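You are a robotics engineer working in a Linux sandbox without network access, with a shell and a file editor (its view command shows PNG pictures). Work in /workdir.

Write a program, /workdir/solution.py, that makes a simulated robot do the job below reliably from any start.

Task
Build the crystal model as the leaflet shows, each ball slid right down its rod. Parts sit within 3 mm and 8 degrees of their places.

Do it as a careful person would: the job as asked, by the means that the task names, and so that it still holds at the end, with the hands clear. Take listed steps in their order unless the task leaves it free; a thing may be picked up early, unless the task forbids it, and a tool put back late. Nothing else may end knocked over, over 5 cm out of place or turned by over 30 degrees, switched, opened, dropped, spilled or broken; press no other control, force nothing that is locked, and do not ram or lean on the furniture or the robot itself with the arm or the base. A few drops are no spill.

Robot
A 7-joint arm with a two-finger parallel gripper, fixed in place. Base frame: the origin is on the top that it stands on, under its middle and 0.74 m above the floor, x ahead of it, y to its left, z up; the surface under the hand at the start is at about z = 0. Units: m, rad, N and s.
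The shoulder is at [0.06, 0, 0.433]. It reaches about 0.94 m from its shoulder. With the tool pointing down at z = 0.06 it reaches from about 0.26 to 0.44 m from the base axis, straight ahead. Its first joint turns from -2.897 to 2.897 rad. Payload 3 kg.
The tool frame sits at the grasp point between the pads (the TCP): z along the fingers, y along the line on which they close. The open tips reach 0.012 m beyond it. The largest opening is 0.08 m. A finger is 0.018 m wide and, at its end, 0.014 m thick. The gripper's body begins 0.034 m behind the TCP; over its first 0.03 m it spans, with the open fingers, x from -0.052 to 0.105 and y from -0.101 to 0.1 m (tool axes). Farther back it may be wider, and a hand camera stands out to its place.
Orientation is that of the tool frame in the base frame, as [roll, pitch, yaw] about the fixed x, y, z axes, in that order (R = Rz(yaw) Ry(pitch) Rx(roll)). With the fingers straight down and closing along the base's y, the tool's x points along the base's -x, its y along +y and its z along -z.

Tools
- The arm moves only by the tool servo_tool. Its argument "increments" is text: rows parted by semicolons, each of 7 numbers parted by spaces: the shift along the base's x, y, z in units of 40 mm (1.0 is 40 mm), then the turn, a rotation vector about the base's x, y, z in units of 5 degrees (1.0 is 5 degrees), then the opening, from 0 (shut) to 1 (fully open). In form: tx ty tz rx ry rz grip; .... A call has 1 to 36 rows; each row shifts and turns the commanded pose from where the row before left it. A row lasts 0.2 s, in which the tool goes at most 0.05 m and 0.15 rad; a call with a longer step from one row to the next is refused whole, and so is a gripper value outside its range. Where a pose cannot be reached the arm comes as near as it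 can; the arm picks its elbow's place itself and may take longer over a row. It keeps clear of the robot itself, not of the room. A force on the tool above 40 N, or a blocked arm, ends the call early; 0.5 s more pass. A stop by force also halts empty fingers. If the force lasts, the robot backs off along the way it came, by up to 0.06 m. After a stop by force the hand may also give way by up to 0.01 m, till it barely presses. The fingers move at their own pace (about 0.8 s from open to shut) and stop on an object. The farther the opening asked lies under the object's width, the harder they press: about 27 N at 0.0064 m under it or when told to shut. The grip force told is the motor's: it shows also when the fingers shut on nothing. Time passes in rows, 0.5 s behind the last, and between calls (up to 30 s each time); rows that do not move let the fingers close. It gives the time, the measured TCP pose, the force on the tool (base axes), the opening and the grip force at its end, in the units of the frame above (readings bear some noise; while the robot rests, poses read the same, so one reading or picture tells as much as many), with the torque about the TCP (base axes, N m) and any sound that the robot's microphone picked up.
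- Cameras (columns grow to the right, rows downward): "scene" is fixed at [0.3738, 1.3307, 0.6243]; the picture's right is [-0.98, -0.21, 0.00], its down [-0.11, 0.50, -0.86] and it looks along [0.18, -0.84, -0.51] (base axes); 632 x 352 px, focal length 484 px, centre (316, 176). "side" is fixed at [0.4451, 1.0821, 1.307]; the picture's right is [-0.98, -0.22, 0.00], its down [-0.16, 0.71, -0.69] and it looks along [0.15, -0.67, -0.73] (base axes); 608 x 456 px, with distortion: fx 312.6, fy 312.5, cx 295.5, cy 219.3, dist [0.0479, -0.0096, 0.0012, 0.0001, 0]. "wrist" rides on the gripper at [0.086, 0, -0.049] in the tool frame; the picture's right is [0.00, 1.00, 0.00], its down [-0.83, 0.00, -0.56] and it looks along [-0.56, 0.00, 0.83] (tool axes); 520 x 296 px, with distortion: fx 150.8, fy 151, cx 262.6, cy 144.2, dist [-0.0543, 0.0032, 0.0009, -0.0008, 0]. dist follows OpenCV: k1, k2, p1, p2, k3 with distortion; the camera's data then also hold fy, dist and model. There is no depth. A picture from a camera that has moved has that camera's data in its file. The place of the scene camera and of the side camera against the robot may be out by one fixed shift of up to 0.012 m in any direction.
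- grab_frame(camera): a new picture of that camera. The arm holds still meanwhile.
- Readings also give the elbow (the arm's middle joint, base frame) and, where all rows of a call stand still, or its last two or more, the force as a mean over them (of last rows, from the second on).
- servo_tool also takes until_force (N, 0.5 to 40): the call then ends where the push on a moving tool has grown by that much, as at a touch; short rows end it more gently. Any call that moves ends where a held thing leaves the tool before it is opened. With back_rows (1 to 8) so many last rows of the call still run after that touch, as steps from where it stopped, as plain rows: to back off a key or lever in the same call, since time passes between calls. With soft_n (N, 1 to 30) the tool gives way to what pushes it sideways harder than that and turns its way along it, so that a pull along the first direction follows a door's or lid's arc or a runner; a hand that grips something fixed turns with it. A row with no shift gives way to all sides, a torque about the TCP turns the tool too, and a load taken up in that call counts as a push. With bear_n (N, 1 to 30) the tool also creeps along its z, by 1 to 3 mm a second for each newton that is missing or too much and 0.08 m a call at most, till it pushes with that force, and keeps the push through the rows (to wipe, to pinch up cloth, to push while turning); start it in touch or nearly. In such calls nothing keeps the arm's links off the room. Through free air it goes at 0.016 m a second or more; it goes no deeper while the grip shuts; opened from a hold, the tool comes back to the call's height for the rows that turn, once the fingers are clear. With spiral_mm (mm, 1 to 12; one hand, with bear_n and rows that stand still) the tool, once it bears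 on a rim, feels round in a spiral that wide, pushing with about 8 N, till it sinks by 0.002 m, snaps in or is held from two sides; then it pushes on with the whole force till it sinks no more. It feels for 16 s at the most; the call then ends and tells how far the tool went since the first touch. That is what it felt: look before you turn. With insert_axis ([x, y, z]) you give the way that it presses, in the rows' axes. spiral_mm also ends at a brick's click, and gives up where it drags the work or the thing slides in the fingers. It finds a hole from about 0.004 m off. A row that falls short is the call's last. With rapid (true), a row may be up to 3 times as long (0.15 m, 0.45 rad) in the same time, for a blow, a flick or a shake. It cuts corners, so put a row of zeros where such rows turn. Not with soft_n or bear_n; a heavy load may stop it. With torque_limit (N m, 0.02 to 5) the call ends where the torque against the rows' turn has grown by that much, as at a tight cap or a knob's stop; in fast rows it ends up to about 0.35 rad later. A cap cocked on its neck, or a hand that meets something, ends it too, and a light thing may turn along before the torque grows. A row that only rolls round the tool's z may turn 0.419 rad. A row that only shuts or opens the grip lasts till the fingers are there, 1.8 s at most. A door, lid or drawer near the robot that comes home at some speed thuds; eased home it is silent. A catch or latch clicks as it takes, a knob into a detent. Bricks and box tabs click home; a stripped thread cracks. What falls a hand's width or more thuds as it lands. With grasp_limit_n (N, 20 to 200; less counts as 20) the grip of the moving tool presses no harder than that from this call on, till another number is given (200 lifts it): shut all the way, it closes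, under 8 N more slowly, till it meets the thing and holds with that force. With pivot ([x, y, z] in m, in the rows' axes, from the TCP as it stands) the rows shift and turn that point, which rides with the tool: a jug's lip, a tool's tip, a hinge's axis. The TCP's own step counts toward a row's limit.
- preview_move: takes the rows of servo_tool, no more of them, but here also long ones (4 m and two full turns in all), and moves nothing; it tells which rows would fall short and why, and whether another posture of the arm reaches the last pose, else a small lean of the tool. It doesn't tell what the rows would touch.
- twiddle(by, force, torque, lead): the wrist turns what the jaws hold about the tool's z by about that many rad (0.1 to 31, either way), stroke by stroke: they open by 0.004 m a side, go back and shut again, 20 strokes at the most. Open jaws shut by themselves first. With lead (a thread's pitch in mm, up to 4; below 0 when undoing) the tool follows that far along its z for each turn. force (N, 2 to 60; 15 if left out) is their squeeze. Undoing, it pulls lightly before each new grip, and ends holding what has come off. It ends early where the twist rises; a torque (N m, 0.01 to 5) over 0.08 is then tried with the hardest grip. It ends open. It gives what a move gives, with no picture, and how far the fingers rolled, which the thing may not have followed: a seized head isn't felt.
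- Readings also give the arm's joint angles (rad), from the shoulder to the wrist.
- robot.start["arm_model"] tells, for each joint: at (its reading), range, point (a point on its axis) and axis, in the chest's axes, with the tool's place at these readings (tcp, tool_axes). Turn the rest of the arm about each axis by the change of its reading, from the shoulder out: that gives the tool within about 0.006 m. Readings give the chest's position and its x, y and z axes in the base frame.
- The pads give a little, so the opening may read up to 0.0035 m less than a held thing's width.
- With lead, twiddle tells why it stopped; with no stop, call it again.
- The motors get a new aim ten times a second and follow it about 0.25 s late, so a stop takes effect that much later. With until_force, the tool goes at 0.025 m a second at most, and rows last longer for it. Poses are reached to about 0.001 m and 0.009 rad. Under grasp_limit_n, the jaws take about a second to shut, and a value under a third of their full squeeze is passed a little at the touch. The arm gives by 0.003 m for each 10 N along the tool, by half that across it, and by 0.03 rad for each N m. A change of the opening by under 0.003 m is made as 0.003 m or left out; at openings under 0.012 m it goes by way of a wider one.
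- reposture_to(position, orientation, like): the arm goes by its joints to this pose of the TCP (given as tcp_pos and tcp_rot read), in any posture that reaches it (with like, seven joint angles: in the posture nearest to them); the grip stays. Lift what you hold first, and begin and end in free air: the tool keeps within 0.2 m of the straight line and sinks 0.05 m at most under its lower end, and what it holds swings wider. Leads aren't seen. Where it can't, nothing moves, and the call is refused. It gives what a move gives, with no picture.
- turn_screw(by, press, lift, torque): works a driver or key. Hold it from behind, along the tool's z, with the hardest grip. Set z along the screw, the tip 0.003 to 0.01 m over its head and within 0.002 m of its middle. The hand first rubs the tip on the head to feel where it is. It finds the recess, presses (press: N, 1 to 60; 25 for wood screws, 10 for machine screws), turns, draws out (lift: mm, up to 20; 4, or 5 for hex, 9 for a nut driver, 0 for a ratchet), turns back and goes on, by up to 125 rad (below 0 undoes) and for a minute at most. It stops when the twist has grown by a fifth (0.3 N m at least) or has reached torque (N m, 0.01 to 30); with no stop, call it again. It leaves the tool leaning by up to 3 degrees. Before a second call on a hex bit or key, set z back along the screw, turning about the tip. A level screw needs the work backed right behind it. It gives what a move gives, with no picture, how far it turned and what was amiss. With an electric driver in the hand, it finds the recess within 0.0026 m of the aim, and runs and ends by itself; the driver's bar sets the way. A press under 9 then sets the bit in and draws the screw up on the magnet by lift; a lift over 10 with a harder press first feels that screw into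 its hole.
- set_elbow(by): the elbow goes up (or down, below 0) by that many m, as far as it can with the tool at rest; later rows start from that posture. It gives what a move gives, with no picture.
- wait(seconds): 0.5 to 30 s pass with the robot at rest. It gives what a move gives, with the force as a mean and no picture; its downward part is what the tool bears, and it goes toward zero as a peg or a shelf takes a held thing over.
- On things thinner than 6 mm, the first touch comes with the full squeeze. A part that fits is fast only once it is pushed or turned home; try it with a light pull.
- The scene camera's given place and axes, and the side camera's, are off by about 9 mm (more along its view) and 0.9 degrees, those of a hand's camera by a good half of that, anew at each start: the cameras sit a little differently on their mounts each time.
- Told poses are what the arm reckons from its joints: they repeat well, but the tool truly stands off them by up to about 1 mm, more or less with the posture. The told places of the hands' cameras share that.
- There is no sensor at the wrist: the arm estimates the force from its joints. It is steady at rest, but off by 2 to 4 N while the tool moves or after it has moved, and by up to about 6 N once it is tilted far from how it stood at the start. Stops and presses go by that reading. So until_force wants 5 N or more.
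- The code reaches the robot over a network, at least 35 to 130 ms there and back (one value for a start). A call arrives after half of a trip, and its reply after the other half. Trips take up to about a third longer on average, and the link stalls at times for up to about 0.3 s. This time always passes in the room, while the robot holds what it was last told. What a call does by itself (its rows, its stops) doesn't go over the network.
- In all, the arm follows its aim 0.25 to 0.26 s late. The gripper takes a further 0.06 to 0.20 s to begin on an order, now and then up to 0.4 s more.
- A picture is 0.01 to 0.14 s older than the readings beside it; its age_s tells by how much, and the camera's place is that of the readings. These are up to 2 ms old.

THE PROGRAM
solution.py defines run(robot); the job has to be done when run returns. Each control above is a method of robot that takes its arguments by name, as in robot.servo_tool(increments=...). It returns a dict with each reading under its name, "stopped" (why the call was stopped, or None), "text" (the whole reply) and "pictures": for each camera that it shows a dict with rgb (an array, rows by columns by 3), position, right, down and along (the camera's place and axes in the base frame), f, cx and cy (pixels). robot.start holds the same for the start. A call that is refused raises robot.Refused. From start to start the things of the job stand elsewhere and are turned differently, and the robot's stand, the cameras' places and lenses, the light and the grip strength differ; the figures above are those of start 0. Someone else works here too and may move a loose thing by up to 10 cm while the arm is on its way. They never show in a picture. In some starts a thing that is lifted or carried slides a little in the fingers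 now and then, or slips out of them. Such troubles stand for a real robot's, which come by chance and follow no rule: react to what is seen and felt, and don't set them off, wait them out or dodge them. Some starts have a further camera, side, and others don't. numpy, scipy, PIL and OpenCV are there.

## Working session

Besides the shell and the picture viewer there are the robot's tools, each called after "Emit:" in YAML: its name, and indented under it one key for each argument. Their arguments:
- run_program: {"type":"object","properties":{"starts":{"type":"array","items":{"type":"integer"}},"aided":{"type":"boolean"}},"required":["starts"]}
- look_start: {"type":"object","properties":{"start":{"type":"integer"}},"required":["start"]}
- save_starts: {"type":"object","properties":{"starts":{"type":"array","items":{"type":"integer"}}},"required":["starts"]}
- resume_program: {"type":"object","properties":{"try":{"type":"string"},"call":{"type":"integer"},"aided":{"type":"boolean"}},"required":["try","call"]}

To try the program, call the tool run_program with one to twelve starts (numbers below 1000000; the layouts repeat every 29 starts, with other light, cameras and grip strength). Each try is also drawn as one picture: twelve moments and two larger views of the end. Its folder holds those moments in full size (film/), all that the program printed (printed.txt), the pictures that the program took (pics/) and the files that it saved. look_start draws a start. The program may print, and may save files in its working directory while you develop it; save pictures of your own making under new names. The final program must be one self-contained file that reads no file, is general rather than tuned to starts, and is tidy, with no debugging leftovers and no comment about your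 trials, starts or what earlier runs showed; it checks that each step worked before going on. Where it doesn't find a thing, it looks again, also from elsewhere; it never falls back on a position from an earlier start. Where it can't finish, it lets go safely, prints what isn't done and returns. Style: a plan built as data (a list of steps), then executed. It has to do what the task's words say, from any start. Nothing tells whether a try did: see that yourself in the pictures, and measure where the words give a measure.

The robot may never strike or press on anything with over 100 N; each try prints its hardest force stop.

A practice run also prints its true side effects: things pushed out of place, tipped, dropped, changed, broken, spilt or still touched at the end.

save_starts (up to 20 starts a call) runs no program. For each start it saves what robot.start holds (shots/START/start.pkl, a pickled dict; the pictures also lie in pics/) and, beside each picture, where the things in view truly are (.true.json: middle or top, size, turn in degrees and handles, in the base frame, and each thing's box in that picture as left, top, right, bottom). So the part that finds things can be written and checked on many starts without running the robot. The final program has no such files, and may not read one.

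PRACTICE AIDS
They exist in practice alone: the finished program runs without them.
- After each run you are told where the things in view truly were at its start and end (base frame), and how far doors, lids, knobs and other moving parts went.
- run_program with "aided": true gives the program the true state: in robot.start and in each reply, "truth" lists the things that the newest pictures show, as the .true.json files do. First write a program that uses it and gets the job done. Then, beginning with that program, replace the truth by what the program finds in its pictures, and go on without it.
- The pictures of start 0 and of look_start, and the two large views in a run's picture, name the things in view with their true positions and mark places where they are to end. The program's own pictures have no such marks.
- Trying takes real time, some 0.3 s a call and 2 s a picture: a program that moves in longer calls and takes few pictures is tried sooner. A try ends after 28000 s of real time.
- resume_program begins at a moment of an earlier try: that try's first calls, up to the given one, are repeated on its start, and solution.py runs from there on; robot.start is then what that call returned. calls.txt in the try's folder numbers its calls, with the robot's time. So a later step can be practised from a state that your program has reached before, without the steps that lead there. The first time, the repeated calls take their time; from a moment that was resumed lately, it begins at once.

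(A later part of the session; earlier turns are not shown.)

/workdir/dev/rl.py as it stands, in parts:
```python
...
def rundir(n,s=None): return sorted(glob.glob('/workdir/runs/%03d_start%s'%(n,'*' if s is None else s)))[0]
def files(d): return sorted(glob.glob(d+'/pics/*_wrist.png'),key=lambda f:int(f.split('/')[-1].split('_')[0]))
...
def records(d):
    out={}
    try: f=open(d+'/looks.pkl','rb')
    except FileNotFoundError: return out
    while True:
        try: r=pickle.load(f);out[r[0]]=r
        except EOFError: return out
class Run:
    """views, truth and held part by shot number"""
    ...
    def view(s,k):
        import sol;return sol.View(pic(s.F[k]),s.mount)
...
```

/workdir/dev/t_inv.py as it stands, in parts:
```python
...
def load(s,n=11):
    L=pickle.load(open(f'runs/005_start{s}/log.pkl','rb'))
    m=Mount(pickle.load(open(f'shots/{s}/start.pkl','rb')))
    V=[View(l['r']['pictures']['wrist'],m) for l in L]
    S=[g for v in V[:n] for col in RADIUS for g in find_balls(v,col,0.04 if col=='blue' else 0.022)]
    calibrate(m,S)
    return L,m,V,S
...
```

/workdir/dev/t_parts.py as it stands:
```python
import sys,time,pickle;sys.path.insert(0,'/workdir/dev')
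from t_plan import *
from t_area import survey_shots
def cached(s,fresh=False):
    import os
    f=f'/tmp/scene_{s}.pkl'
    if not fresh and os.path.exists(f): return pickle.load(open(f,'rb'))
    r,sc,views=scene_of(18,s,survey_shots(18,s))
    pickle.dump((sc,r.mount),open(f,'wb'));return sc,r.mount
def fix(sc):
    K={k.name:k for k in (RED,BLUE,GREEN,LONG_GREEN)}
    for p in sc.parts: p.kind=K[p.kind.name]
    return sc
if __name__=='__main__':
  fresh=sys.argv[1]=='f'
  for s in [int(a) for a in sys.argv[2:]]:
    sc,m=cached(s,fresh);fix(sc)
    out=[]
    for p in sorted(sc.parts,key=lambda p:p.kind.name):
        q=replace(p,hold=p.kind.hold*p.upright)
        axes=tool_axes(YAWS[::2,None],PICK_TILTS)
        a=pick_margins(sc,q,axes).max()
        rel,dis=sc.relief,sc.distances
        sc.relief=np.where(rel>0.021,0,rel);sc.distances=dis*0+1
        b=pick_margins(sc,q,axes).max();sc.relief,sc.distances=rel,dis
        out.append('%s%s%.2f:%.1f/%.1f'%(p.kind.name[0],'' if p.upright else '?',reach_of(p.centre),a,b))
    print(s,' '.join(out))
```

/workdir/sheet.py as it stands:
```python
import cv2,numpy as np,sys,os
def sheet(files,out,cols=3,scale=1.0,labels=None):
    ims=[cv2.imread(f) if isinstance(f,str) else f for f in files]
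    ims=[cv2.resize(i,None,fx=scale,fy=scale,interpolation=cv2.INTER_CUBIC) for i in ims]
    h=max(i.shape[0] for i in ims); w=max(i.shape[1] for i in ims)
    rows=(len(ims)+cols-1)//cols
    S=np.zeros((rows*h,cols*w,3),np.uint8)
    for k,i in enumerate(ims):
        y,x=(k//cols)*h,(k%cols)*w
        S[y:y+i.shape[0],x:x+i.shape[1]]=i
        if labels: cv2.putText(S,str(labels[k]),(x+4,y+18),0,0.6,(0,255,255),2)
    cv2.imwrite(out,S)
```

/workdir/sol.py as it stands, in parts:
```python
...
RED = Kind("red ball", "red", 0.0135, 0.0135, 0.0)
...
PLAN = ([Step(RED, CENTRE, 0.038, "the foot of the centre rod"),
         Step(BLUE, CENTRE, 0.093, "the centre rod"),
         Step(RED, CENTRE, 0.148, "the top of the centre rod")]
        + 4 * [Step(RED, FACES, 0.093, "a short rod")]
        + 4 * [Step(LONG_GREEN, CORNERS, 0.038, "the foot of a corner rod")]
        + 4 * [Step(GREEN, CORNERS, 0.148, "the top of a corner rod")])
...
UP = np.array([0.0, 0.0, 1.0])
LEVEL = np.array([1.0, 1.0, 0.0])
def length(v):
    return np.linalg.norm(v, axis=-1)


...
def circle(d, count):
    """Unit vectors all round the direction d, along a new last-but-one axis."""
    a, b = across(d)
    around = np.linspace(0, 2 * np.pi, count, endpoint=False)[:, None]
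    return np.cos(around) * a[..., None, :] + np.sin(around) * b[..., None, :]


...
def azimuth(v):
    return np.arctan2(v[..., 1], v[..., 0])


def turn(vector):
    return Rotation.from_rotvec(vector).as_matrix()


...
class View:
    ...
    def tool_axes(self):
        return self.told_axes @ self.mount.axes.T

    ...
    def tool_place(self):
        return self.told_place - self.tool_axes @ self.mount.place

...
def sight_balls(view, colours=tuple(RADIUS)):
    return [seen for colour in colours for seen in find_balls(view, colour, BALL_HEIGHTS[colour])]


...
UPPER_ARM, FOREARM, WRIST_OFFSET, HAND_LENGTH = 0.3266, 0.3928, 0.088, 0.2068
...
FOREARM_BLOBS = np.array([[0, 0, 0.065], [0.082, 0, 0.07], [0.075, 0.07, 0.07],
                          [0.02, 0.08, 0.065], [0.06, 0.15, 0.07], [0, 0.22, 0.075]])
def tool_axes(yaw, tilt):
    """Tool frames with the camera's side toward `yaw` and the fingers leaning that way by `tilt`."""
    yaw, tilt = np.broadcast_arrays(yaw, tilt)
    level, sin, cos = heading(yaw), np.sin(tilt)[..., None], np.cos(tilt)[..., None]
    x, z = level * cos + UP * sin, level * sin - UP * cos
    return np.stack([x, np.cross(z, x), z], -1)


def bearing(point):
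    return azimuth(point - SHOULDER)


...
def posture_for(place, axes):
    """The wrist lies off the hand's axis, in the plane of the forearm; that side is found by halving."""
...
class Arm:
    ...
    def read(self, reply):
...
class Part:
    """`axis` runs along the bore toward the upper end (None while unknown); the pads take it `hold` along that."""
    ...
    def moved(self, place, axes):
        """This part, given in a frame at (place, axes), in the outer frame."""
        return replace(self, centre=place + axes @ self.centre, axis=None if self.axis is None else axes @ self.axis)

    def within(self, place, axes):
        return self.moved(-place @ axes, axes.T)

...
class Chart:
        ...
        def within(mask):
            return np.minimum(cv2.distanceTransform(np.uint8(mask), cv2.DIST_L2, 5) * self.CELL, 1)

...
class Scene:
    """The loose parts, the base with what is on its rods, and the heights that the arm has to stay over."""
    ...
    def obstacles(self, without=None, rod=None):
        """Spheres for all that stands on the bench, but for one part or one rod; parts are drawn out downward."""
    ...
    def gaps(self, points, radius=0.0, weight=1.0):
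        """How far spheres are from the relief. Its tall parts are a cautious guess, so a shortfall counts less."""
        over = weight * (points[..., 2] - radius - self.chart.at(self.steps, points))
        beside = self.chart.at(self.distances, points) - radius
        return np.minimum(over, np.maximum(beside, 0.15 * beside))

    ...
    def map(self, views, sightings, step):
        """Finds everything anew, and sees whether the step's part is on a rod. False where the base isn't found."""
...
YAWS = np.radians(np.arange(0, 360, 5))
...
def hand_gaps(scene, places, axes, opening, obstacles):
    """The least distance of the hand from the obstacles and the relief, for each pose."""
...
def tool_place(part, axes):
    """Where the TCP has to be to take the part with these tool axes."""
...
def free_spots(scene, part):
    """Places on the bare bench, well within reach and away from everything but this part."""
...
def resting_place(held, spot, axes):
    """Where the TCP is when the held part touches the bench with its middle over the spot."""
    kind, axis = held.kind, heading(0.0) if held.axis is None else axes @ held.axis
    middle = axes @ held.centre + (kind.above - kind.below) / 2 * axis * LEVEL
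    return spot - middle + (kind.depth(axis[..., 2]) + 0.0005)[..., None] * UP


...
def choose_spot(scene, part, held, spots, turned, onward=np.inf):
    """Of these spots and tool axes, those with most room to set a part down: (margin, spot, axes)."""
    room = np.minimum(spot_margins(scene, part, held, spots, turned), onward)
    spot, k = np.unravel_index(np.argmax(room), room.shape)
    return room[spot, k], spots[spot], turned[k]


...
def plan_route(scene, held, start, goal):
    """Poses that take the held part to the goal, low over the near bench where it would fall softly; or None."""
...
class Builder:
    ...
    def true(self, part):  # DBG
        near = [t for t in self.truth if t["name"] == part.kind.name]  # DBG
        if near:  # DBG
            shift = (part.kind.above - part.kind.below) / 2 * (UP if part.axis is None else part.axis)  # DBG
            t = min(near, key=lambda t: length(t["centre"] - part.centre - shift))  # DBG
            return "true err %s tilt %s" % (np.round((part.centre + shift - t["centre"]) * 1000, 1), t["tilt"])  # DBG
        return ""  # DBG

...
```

View /tmp/a.png

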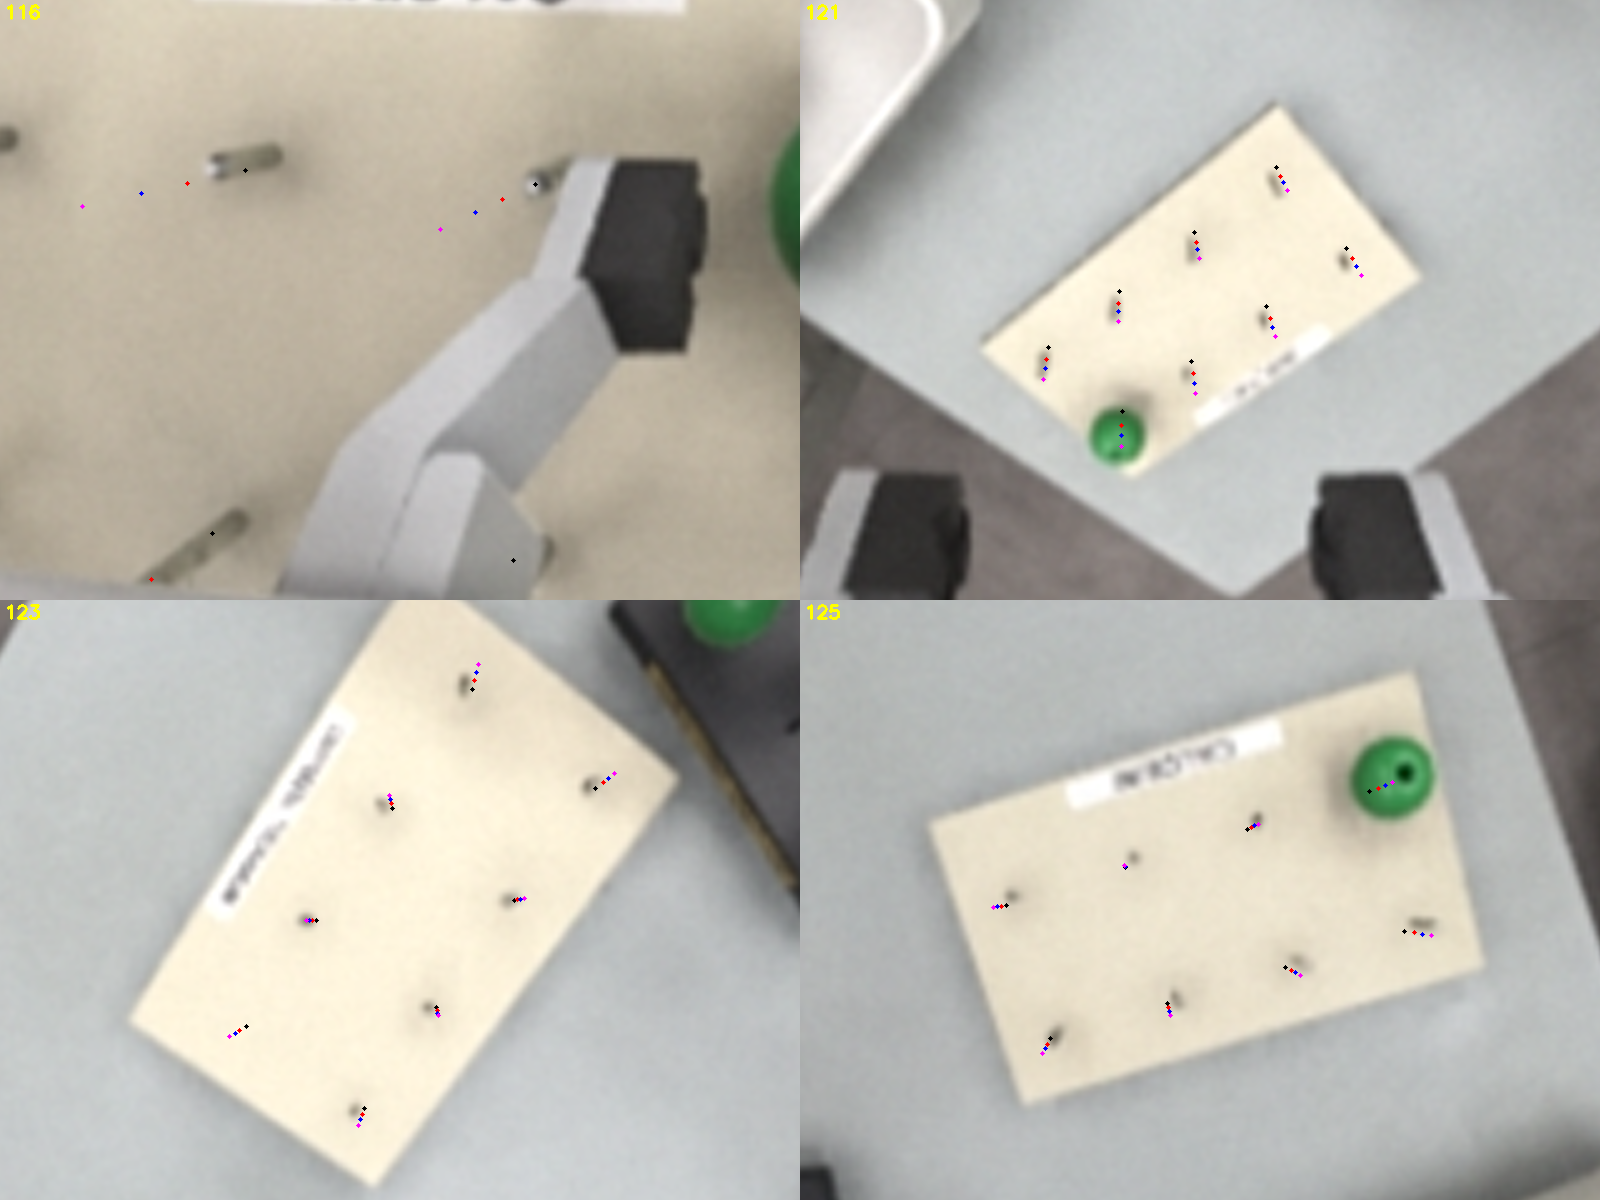

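```bash
cd /workdir && cat > /tmp/t.py <<'E'
import sys;sys.path.insert(0,'/workdir/dev')
from t_parts import *
sc,m=pickle.load(open('/tmp/scene_135.pkl','rb'));fix(sc)
p=sc.parts[0];b=bearing(p.centre);obs=sc.obstacles(p.centre)
for tilt in (25,30,35,40,45):
    print('tilt',tilt)
    for yaw in (-20,-10,0,10,20,30):
        a=tool_axes(b+np.radians(yaw),np.radians(tilt))[None];pl=tool_place(p,a)
        po=posture_for(pl,a);ab=posture_for(pl*LEVEL+0.265*UP,a)
        wrist = pl[:, None] - np.array([[0.17], [HAND_LENGTH]]) * a[:, None, :, 2]
        cs=np.concatenate([wrist,po.forearm],1);rad=np.r_[0.065, 0.065, FOREARM_BLOBS[:, 2]]
        print('  ',yaw,'ease %.2f %.2f'%(po.ease[0],ab.ease[0]),'hand %.1f'%(1000*hand_gaps(sc,pl,a,0.045,obs)[0]),'arm',(1000*sc.gaps(cs,rad)[0]).round(1),po.joints[0,3:].round(2))
im=cv2.applyColorMap(np.uint8(np.clip(sc.relief/0.28,0,1)*255),cv2.COLORMAP_TURBO)
im=cv2.resize(im,None,fx=3,fy=3,interpolation=cv2.INTER_NEAREST)
def px(c): i,j=((c-sc.chart.corner)[:2]/0.004*3).astype(int);return int(j),int(i)
cv2.circle(im,px(p.centre),13,(255,255,255),1)
a=tool_axes(b+np.radians(10),np.radians(35));pl=tool_place(p,a)
for c,r_ in zip(posture_for(pl,a).forearm,FOREARM_BLOBS[:,2]): cv2.circle(im,px(c),int(r_/0.004*3),(0,0,0),1);print(c)
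cv2.imwrite('/tmp/a.png',np.rot90(im,2))
E
python3 /tmp/t.py
```

```text
tilt 25
   -20 ease -0.32 2.19 hand 6.6 arm [106.4 131.1  49.6  67.4  39.5  30.3  13.6  -5.8] [ 0.47 -0.27  0.61 -2.59]
   -10 ease -0.19 2.41 hand 6.6 arm [106.4 120.6  42.1  68.1  40.8  25.7  13.8  -6.6] [ 0.47 -0.14  0.57 -2.86]
   0 ease -0.14 2.49 hand 6.6 arm [106.4 111.8  38.7  73.3  46.6  24.6  17.6  -7. ] [ 0.47  0.    0.56 -3.14]
   10 ease -0.19 0.28 hand 6.6 arm [104.1 105.6  38.   82.4  55.   25.4  23.3  -7.1] [ 0.47  0.14  0.57 -3.43]
   20 ease -2.44 -2.33 hand 6.6 arm [100.9 103.9  39.3  93.6  66.3  29.   29.   -6.7] [ 0.47  0.27  0.61 -3.69]
   30 ease -4.45 -4.65 hand 6.6 arm [ 99.  103.1  41.8 101.1  72.9  34.4  31.7  -6. ] [0.47 0.36 0.67 2.34]
tilt 30
   -20 ease -0.00 2.74 hand 5.8 arm [ 99.5 119.8  34.9  43.9  19.6  17.7   0.5  -5.9] [ 0.59 -0.4   0.46 -2.47]
   -10 ease 0.14 2.29 hand 5.8 arm [ 99.5 106.9  25.1  45.2  23.7  14.3   5.4  -5.9] [ 0.68 -0.24  0.37 -2.77]
   0 ease 0.19 2.12 hand 5.8 arm [96.  96.4 23.8 58.7 37.7 17.2 17.2 -5.8] [ 0.7   0.    0.34 -3.14]
   10 ease -0.66 -0.31 hand 5.8 arm [89.6 88.5 26.9 75.2 54.  23.2 28.6 -5.8] [ 0.68  0.24  0.37 -3.52]
   20 ease -3.62 -3.31 hand 5.8 arm [86.5 85.8 29.8 89.4 65.6 24.8 31.8 -6.4] [ 0.59  0.4   0.46 -3.81]
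   30 ease -3.44 -3.56 hand 5.8 arm [84.2 85.2 31.6 95.  67.7 25.2 26.7 -7.4] [0.47 0.48 0.59 2.24]
tilt 35
   -20 ease 0.17 2.02 hand 5.4 arm [ 91.4 108.2  20.9  14.6  -0.7   3.9  -2.6  -6.1] [ 0.69 -0.6   0.34 -2.28]
   -10 ease 0.32 1.41 hand 5.4 arm [91.4 93.2  8.  18.  -0.1 -0.4 -1.9 -6.7] [ 0.75 -0.4   0.24 -2.62]
   0 ease 0.41 1.17 hand 5.4 arm [84.1 81.  10.4 45.2 25.6  6.2  9.6 -6.7] [ 0.78 -0.    0.19 -3.14]
   10 ease -2.08 -1.30 hand 5.4 arm [75.8 71.5 23.  76.2 56.3 21.1 33.2 -5.6] [ 0.75  0.4   0.24 -3.66]
   20 ease -3.82 -4.69 hand 5.4 arm [72.  67.6 28.2 93.8 72.7 28.  39.2 -5.6] [0.69 0.6  0.34 2.28]
   30 ease -1.74 -2.17 hand 5.4 arm [69.3 67.2 27.3 96.  71.  25.  30.1 -6.8] [0.57 0.67 0.49 2.07]
tilt 40
   -20 ease 0.20 1.47 hand 5.1 arm [82.3 96.8 10.9 -2.4 -4.4 -1.5 -5.6 -6.6] [ 0.7  -0.85  0.28 -2.05]
   -10 ease 0.29 0.66 hand 5.1 arm [82.3 79.7 -1.2 -2.4 -4.3 -3.3 -5.5 -7.9] [ 0.75 -0.64  0.14 -2.41]
   0 ease -0.28 0.24 hand 5.1 arm [72.7 65.4 -0.3 32.9 14.2 -0.9  1.1 -8.1] [ 0.81 -0.    0.06 -3.14]
   10 ease -4.28 -3.03 hand 5.1 arm [62.4 54.8 21.  85.5 64.8 22.5 40.7 -5.2] [ 0.75  0.64  0.14 -3.88]
   20 ease -1.54 -2.71 hand 5.1 arm [ 57.6  49.4  32.  102.1  80.3  31.1  44.6  -5.1] [0.7  0.85 0.28 2.05]
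   30 ease 0.06 -0.48 hand 5.1 arm [54.5 49.  27.2 98.8 76.6 27.7 33.8 -6.1] [0.63 0.9  0.43 1.87]
tilt 45
   -20 ease 0.14 1.12 hand 5.2 arm [72.1 85.4  6.5 -5.9 -6.7 -3.  -8.2 -7. ] [ 0.68 -1.12  0.24 -1.81]
   -10 ease -0.03 0.11 hand 5.2 arm [74.2 66.5 -2.6 -7.5 -7.7 -5.9 -9.5 -9.2] [ 0.68 -0.94  0.09 -2.12]
   0 ease -1.01 -0.64 hand 4.5 arm [61.2 50.4 -2.8 23.6  3.7 -2.9 -1.5 -9.2] [ 0.8  -0.   -0.05 -3.14]
   10 ease -2.22 -3.47 hand 0.0 arm [50.5 38.4 26.3 98.  75.4 26.8 47.4 -4.4] [0.68 0.94 0.09 2.12]
   20 ease 0.14 -0.31 hand -0.6 arm [ 43.3  31.5  36.6 106.2  82.5  34.4  44.   -4.8] [0.68 1.12 0.24 1.81]
   30 ease 0.09 1.44 hand 0.1 arm [39.7 31.3 27.8 99.  78.4 28.7 30.6 -5.9] [0.65 1.13 0.4  1.66]
[0.691 0.172 0.151]
[0.692 0.251 0.174]
[0.642 0.23  0.22 ]
[0.635 0.176 0.211]
[0.586 0.201 0.27 ]
[0.535 0.129 0.3  ]
```

View /tmp/a.png

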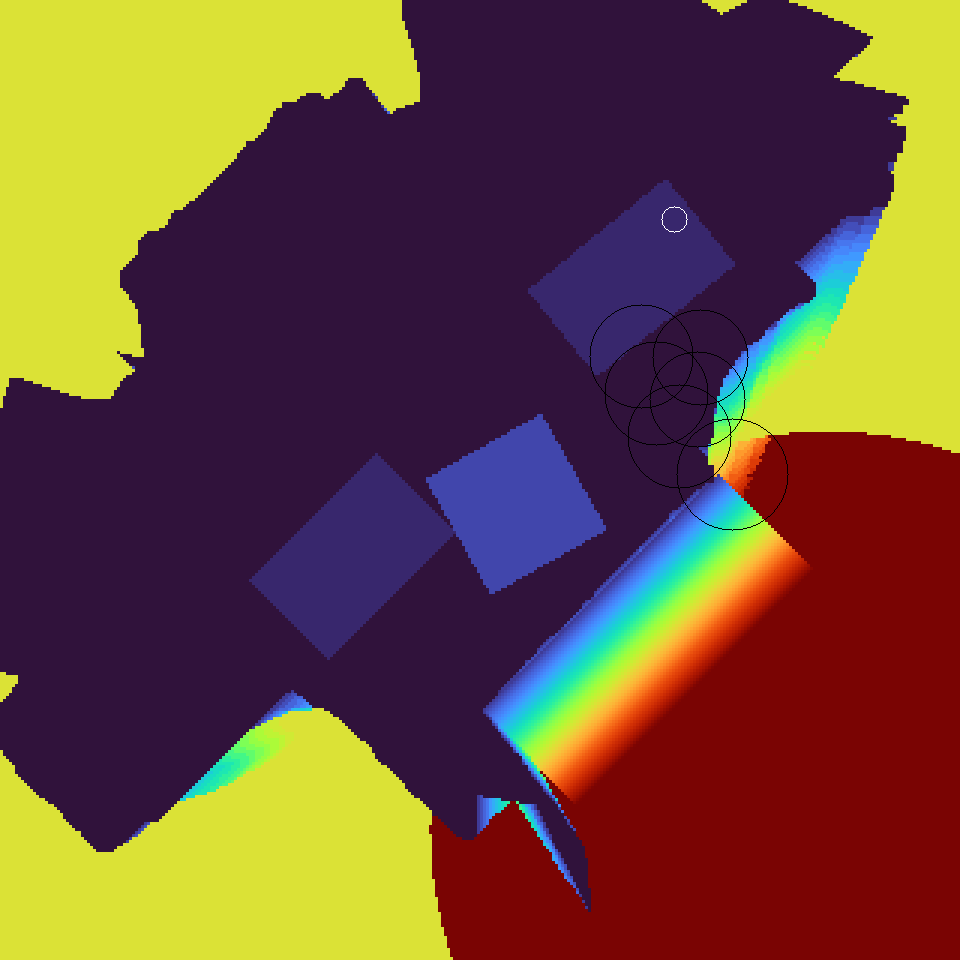

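```bash
cd /workdir && python3 - <<'E'
import json,glob,numpy as np,collections,pickle,sys
sys.path.insert(0,'dev')
from rl import records
S=collections.defaultdict(list)
def add(t,s):
    c=np.array(t.get('centre',t.get('middle',[0,0,0])));sz=np.array(t.get('size',[0,0,0]))
    r=np.hypot(c[0]-.06,c[1])
    if r<1.0: S[t['name']].append((round(c[2]+sz[2]/2,3),round(r,2),s))
for f in glob.glob('shots/*/pics/*.true.json'):
    j=json.load(open(f));j=j if isinstance(j,list) else j.get('things',j)
    for t in j: add(t,f.split('/')[1])
for d in glob.glob('runs/02[12]_*'):
    for r in records(d).values():
        for t in r[1]: add(t,d)
for k,v in S.items(): print(k,len({x[2] for x in v}),'top',max(x[0] for x in v),'reach',min(x[1] for x in v),max(x[1] for x in v))
E
grep -h leaflet runs/02[12]_*/notes.txt | awk '{printf "%s ",$NF}'; echo; python3 - <<'E'
import sys;sys.path.insert(0,'/workdir/dev')
from rl import *
S=[122,123,124,126,128,131,132,134,135,136,137,138]
sheet([cv2.imread(files(rundir(22,s))[4]) for s in S],'/tmp/a.png',3,1.0,S)
E
```

```text
crystal model base 47 top 0.176 reach 0.58 0.69
long-stemmed green ball 47 top 0.322 reach 0.51 0.78
plain green ball 47 top 0.436 reach 0.35 0.84
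red ball 47 top 0.43 reach 0.35 0.84
two-stemmed blue ball 47 top 0.296 reach 0.58 0.75
blue lab t-shirt 2 top 0.048 reach 0.44 0.44
laundry basket 2 top 0.09 reach 0.46 0.46
green ball board 3 top 0.034 reach 0.72 0.73
crystal model leaflet 4 top 0.266 reach 0.34 0.39
red ball board 2 top 0.038 reach 0.72 0.77
lint-free cloth 1 top 0.111 reach 0.81 0.97
white sample mailer front wall 1 top -0.208 reach 0.73 0.73
white sample mailer 1 top -0.206 reach 0.64 0.64
slit board 1 top -0.354 reach 0.71 0.71
white sample mailer back wall 1 top -0.208 reach 0.56 0.56
crystal growth plate 1 top -0.218 reach 0.73 0.92
sponge 1 top 0.126 reach 0.67 0.71
white sample mailer left inner wall 1 top -0.208 reach 0.7 0.7
white sample mailer left outer wall 1 top -0.208 reach 0.68 0.68
white sample mailer left front ear 1 top -0.208 reach 0.75 0.75
0.422 0.419 0.399 0.422 0.431 0.456 0.418 0.416 0.412 0.412 0.418 0.492 0.497 0.422 0.412 0.420 0.420 0.420 0.426 0.428 0.428 0.433 0.420 0.460 0.416 0.418 0.434 0.454 0.447 0.444 0.444 0.441 0.444 0.417 0.429 0.442 
```

View /tmp/a.png

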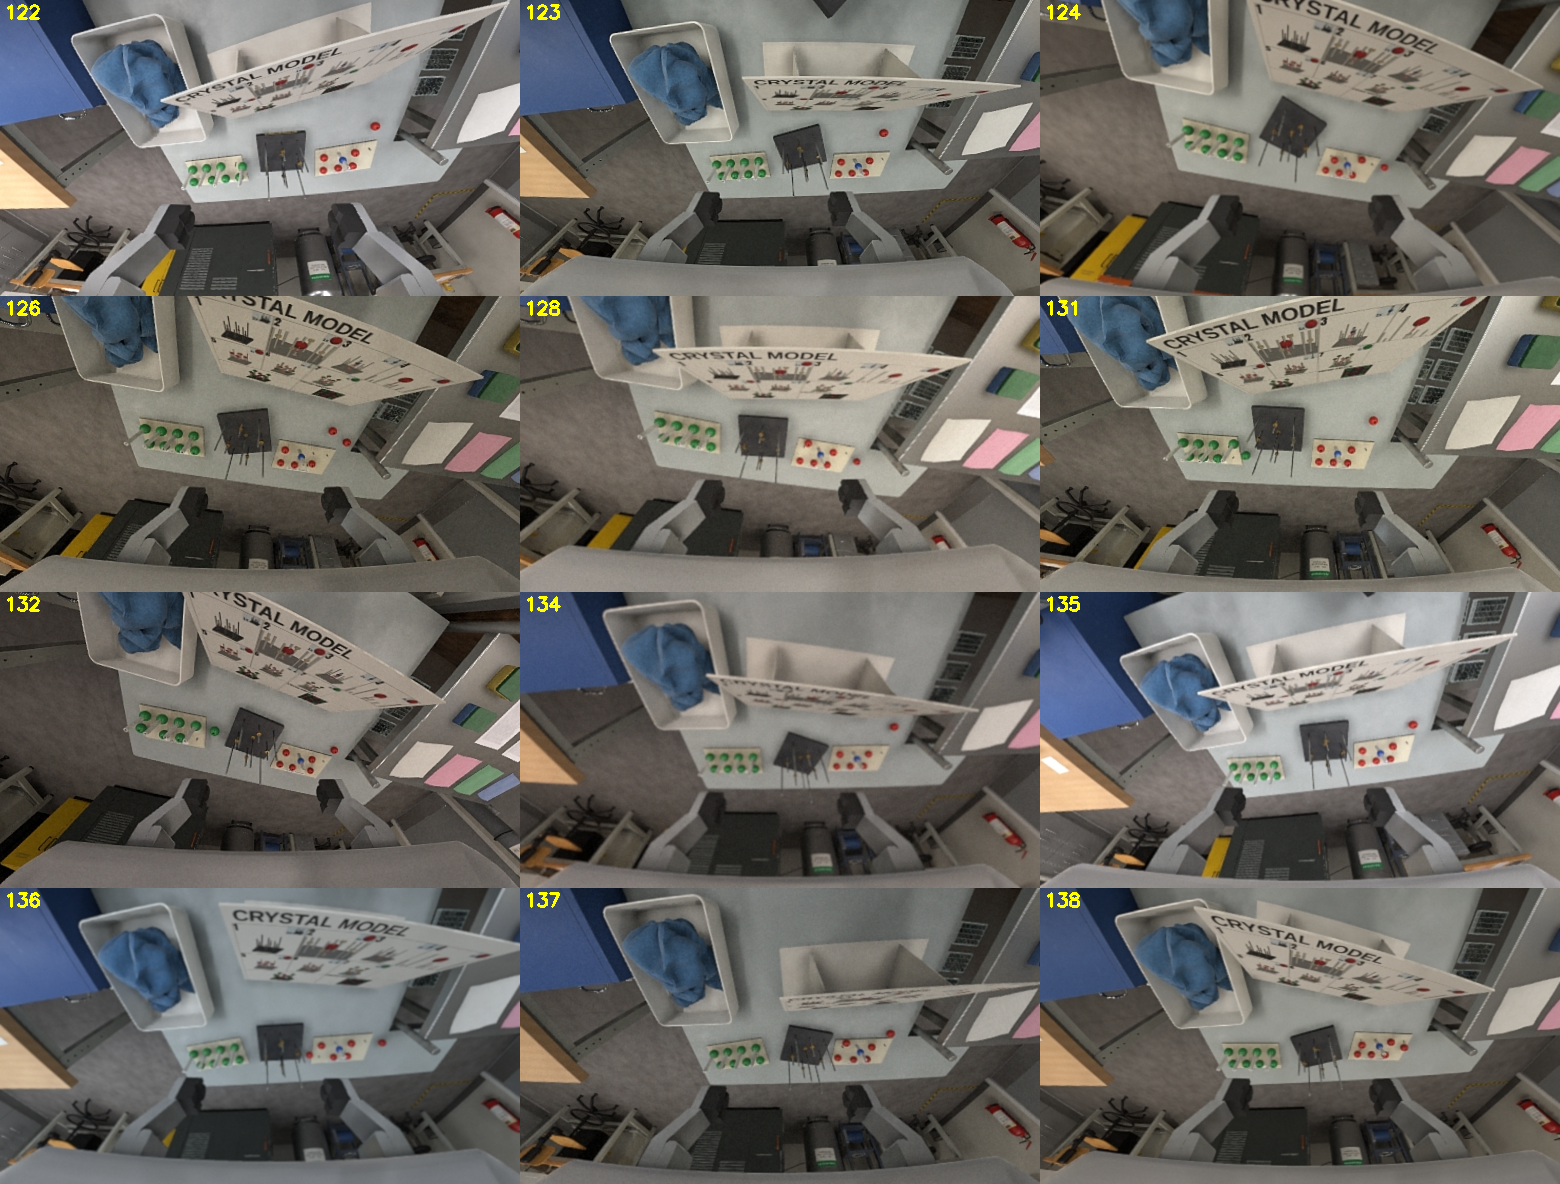

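```bash
cd /workdir && grep -v -e '^   id' -e '^   support' -e '^   st ' -e '^   ss' -e '^   base' -e 'mouth' -e leaflet runs/022_start132/notes.txt | grep -B9 -e 'TROUBLE the way' | cut -c1-200 | head -5; grep -n -i -B3 -A2 'refus' runs/022_start132/calls.txt | cut -c1-420 | head -20; awk '$1>=128 && $1<=140' runs/022_start132/calls.txt | cut -c1-200 | head -20
```

```text
   held [0.2732 0.4336 4.1823] moved [-0.407   0.0672  0.2321] lean [-0.1  0.1] true err [-0.3 -0.6 -0.1] tilt 1 # 43
  seat None (array([-0.2771,  0.2345, -1.1945]), 0.3, 0.921875) true err [-0.3 -0.2 -0.7] tilt 0 # 44
pick red ball [0.7703 0.4536 0.0213] r 0.843 room 0.125 tilt 35.000 t 196.600
  low [-1.0025 -1.3388 -1.9384] 1.000 # 46
    true err [ 0.5 -0.6 -0.7] tilt 0
128 185.1 s servo_tool
129 185.2 s grab_frame
130 186.7 s servo_tool
131 188.0 s servo_tool
132 188.1 s grab_frame
133 189.1 s servo_tool
134 190.5 s servo_tool
135 190.6 s grab_frame
136 192.1 s servo_tool
137 193.9 s servo_tool
138 193.9 s grab_frame
139 195.0 s servo_tool
140 196.6 s servo_tool
```

```bash
cd /workdir && cat > /tmp/t.py <<'E'
import sys;sys.path.insert(0,'/workdir/dev')
from t_plan import *
r=Run(22,132);views=[r.view(k) for k in range(3,14)]
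print(open(r.d+'/notes.txt').read().split('survey')[1][:100])
sc=Scene();print(sc.map(views,[x for v in views for x in sight_balls(v)],PLAN[0]))
place,axes=r.R[46][6];c=np.array([0.7703,0.4536,0.0213]);place=place-0.035*UP+0.003*UP
held=Part(RED,c,UP).within(place,axes);place=place+0.024*UP
sc.parts=[p for p in sc.parts if p.kind.colour=='green' or length(p.centre-[0.643,0.496,0.013])<0.02]
part=held.moved(place,axes);turned=turn(YAWS[::2,None]*UP)@axes
room,spot,ax=choose_spot(sc,part,held,free_spots(sc,part),turned)
goal=resting_place(held,spot,ax)+0.025*UP
print(room,goal,np.degrees(azimuth(ax[:,0])-bearing(goal)))
for p,a in ((place,axes),(place*LEVEL+0.2551*UP,axes),(goal*LEVEL+0.2551*UP,ax),(goal,ax)):
    po=posture_for(p,a);print(po.joints,po.ease)
print(plan_route(sc,held,(place,axes),(goal,ax)) is None)
E
python3 /tmp/t.py; sed -n 140,152p runs/022_start132/calls.txt | tr '\n' ';'; python3 -c "
import pickle;s=pickle.load(open('/workdir/shots/0/start.pkl','rb'));print([j['range'] for j in s['arm_model']['joints']] if 'joints' in s['arm_model'] else s['arm_model'])"
```

```text
 [-0.0005  0.002  -0.0105  0.0067  0.0016 -0.0046] [ 0.0009 -0.0008 -0.0004] llltlrrprrrprpp 2 # 12

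True
1.4586017636420732 [0.551 0.344 0.045] -200.0014937749378
[ 0.577  1.451  0.     0.923  0.138  0.155 -3.306] 0.36419772443654613
[ 0.572  0.926  0.     1.343  0.096  0.26  -3.267] 1.0649280670015062
[0.554 0.735 0.    1.409 0.165 1.593 0.243] 3.836663342956869
[0.559 1.135 0.    1.268 0.173 1.337 0.204] 3.058969910595702
False
140 196.6 s servo_tool;141 196.6 s grab_frame;142 200.2 s servo_tool;143 203.2 s reposture_to;144 204.3 s wait;145 204.4 s grab_frame;146 212.2 s servo_tool;147 214.0 s servo_tool;148 214.1 s grab_frame;149 215.3 s servo_tool;150 217.5 s servo_tool;151 218.5 s servo_tool;152 219.8 s servo_tool;{'at': [1.1582, -0.05568, 0.03944, 2.54486, 0.00401, 0.64961, 1.19503], 'range': [[-2.86234, 2.86234], [-1.72788, 1.72788], [-2.86234, 2.86234], [0.10472, 3.03687], [-2.86234, 2.86234], [-0.57596, 3.12414], [-3.64774, 2.07694]], 'point': [[0.06, 0.0, 0.0], [0.06, 0.0, 0.0], [0.053, -0.0161, 0.3155], [0.083, 0.0606, 0.3201], [0.1924, 0.3385, 0.0651], [0.1924, 0.3385, 0.0651], [0.2248, 0.4206, -0.0417]], 'axis': [[0.0, 0.0, 1.0], [-0.9161, 0.401, 0.0], [-0.0223, -0.0509, 0.9985], [-0.9312, 0.3646, -0.0022], [0.223, 0.5646, -0.7947], [-0.93, 0.3676, 0.0003], [0.0008, 0.0027, -1.0]], 'slides': [False, False, False, False, False, False, False], 'tcp': [0.2249, 0.4209, -0.1417], 'tool_axes': [[-1.0, 0.0007, -0.0008], [0.0007, 1.0, 0.0027], [0.0008, 0.0027, -1.0]]}
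```

```bash
cd /workdir && grep -H '^   plate' runs/02[12]_*/notes.txt | awk '$NF>0.95{print}' | sed 's/runs.//; s/.notes.txt//'; grep -h '^   plate' runs/02[12]_*/notes.txt | wc -l; grep -B12 "TROUBLE the base" runs/022_start122/notes.txt | grep -e plate -e pick -e TROUBLE -e base; grep -B14 "TROUBLE the base" runs/022_start135/notes.txt | grep -e plate -e pick -e TROUBLE -e base;  python3 dev/rl.py 22:134 /tmp/a.png 1.5 0,0,520,296 2 81 105
```

```text
021_start14:   plate 19 1.108
021_start24:   plate 13 1.128
022_start122:   plate 14 1.055
022_start124:   plate 13 1.089
022_start128:   plate 15 1.142
022_start131:   plate 16 1.057
022_start132:   plate 15 1.124
022_start134:   plate 13 1.448
022_start134:   plate 13 1.454
022_start134:   plate 14 1.153
022_start134:   plate 16 1.071
022_start134:   plate 14 0.990
022_start135:   plate 18 1.233
022_start138:   plate 14 1.116
189
pick plain green ball [ 0.7777 -0.3711  0.0243] r 0.808 room 1.066 tilt 20.000 t 466.800
   base [-12.9099  -6.9156  -0.0107] 0.556
TROUBLE the base isn't where it was None 0.035 492.500 # 100
pick plain green ball [0.8383 0.2527 0.0245] r 0.818 room 0.867 tilt 25.000 t 476.600
   base [-12.972    7.3534   0.5375] 0.462
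TROUBLE the base isn't where it was None 0.035 502.200 # 99
```

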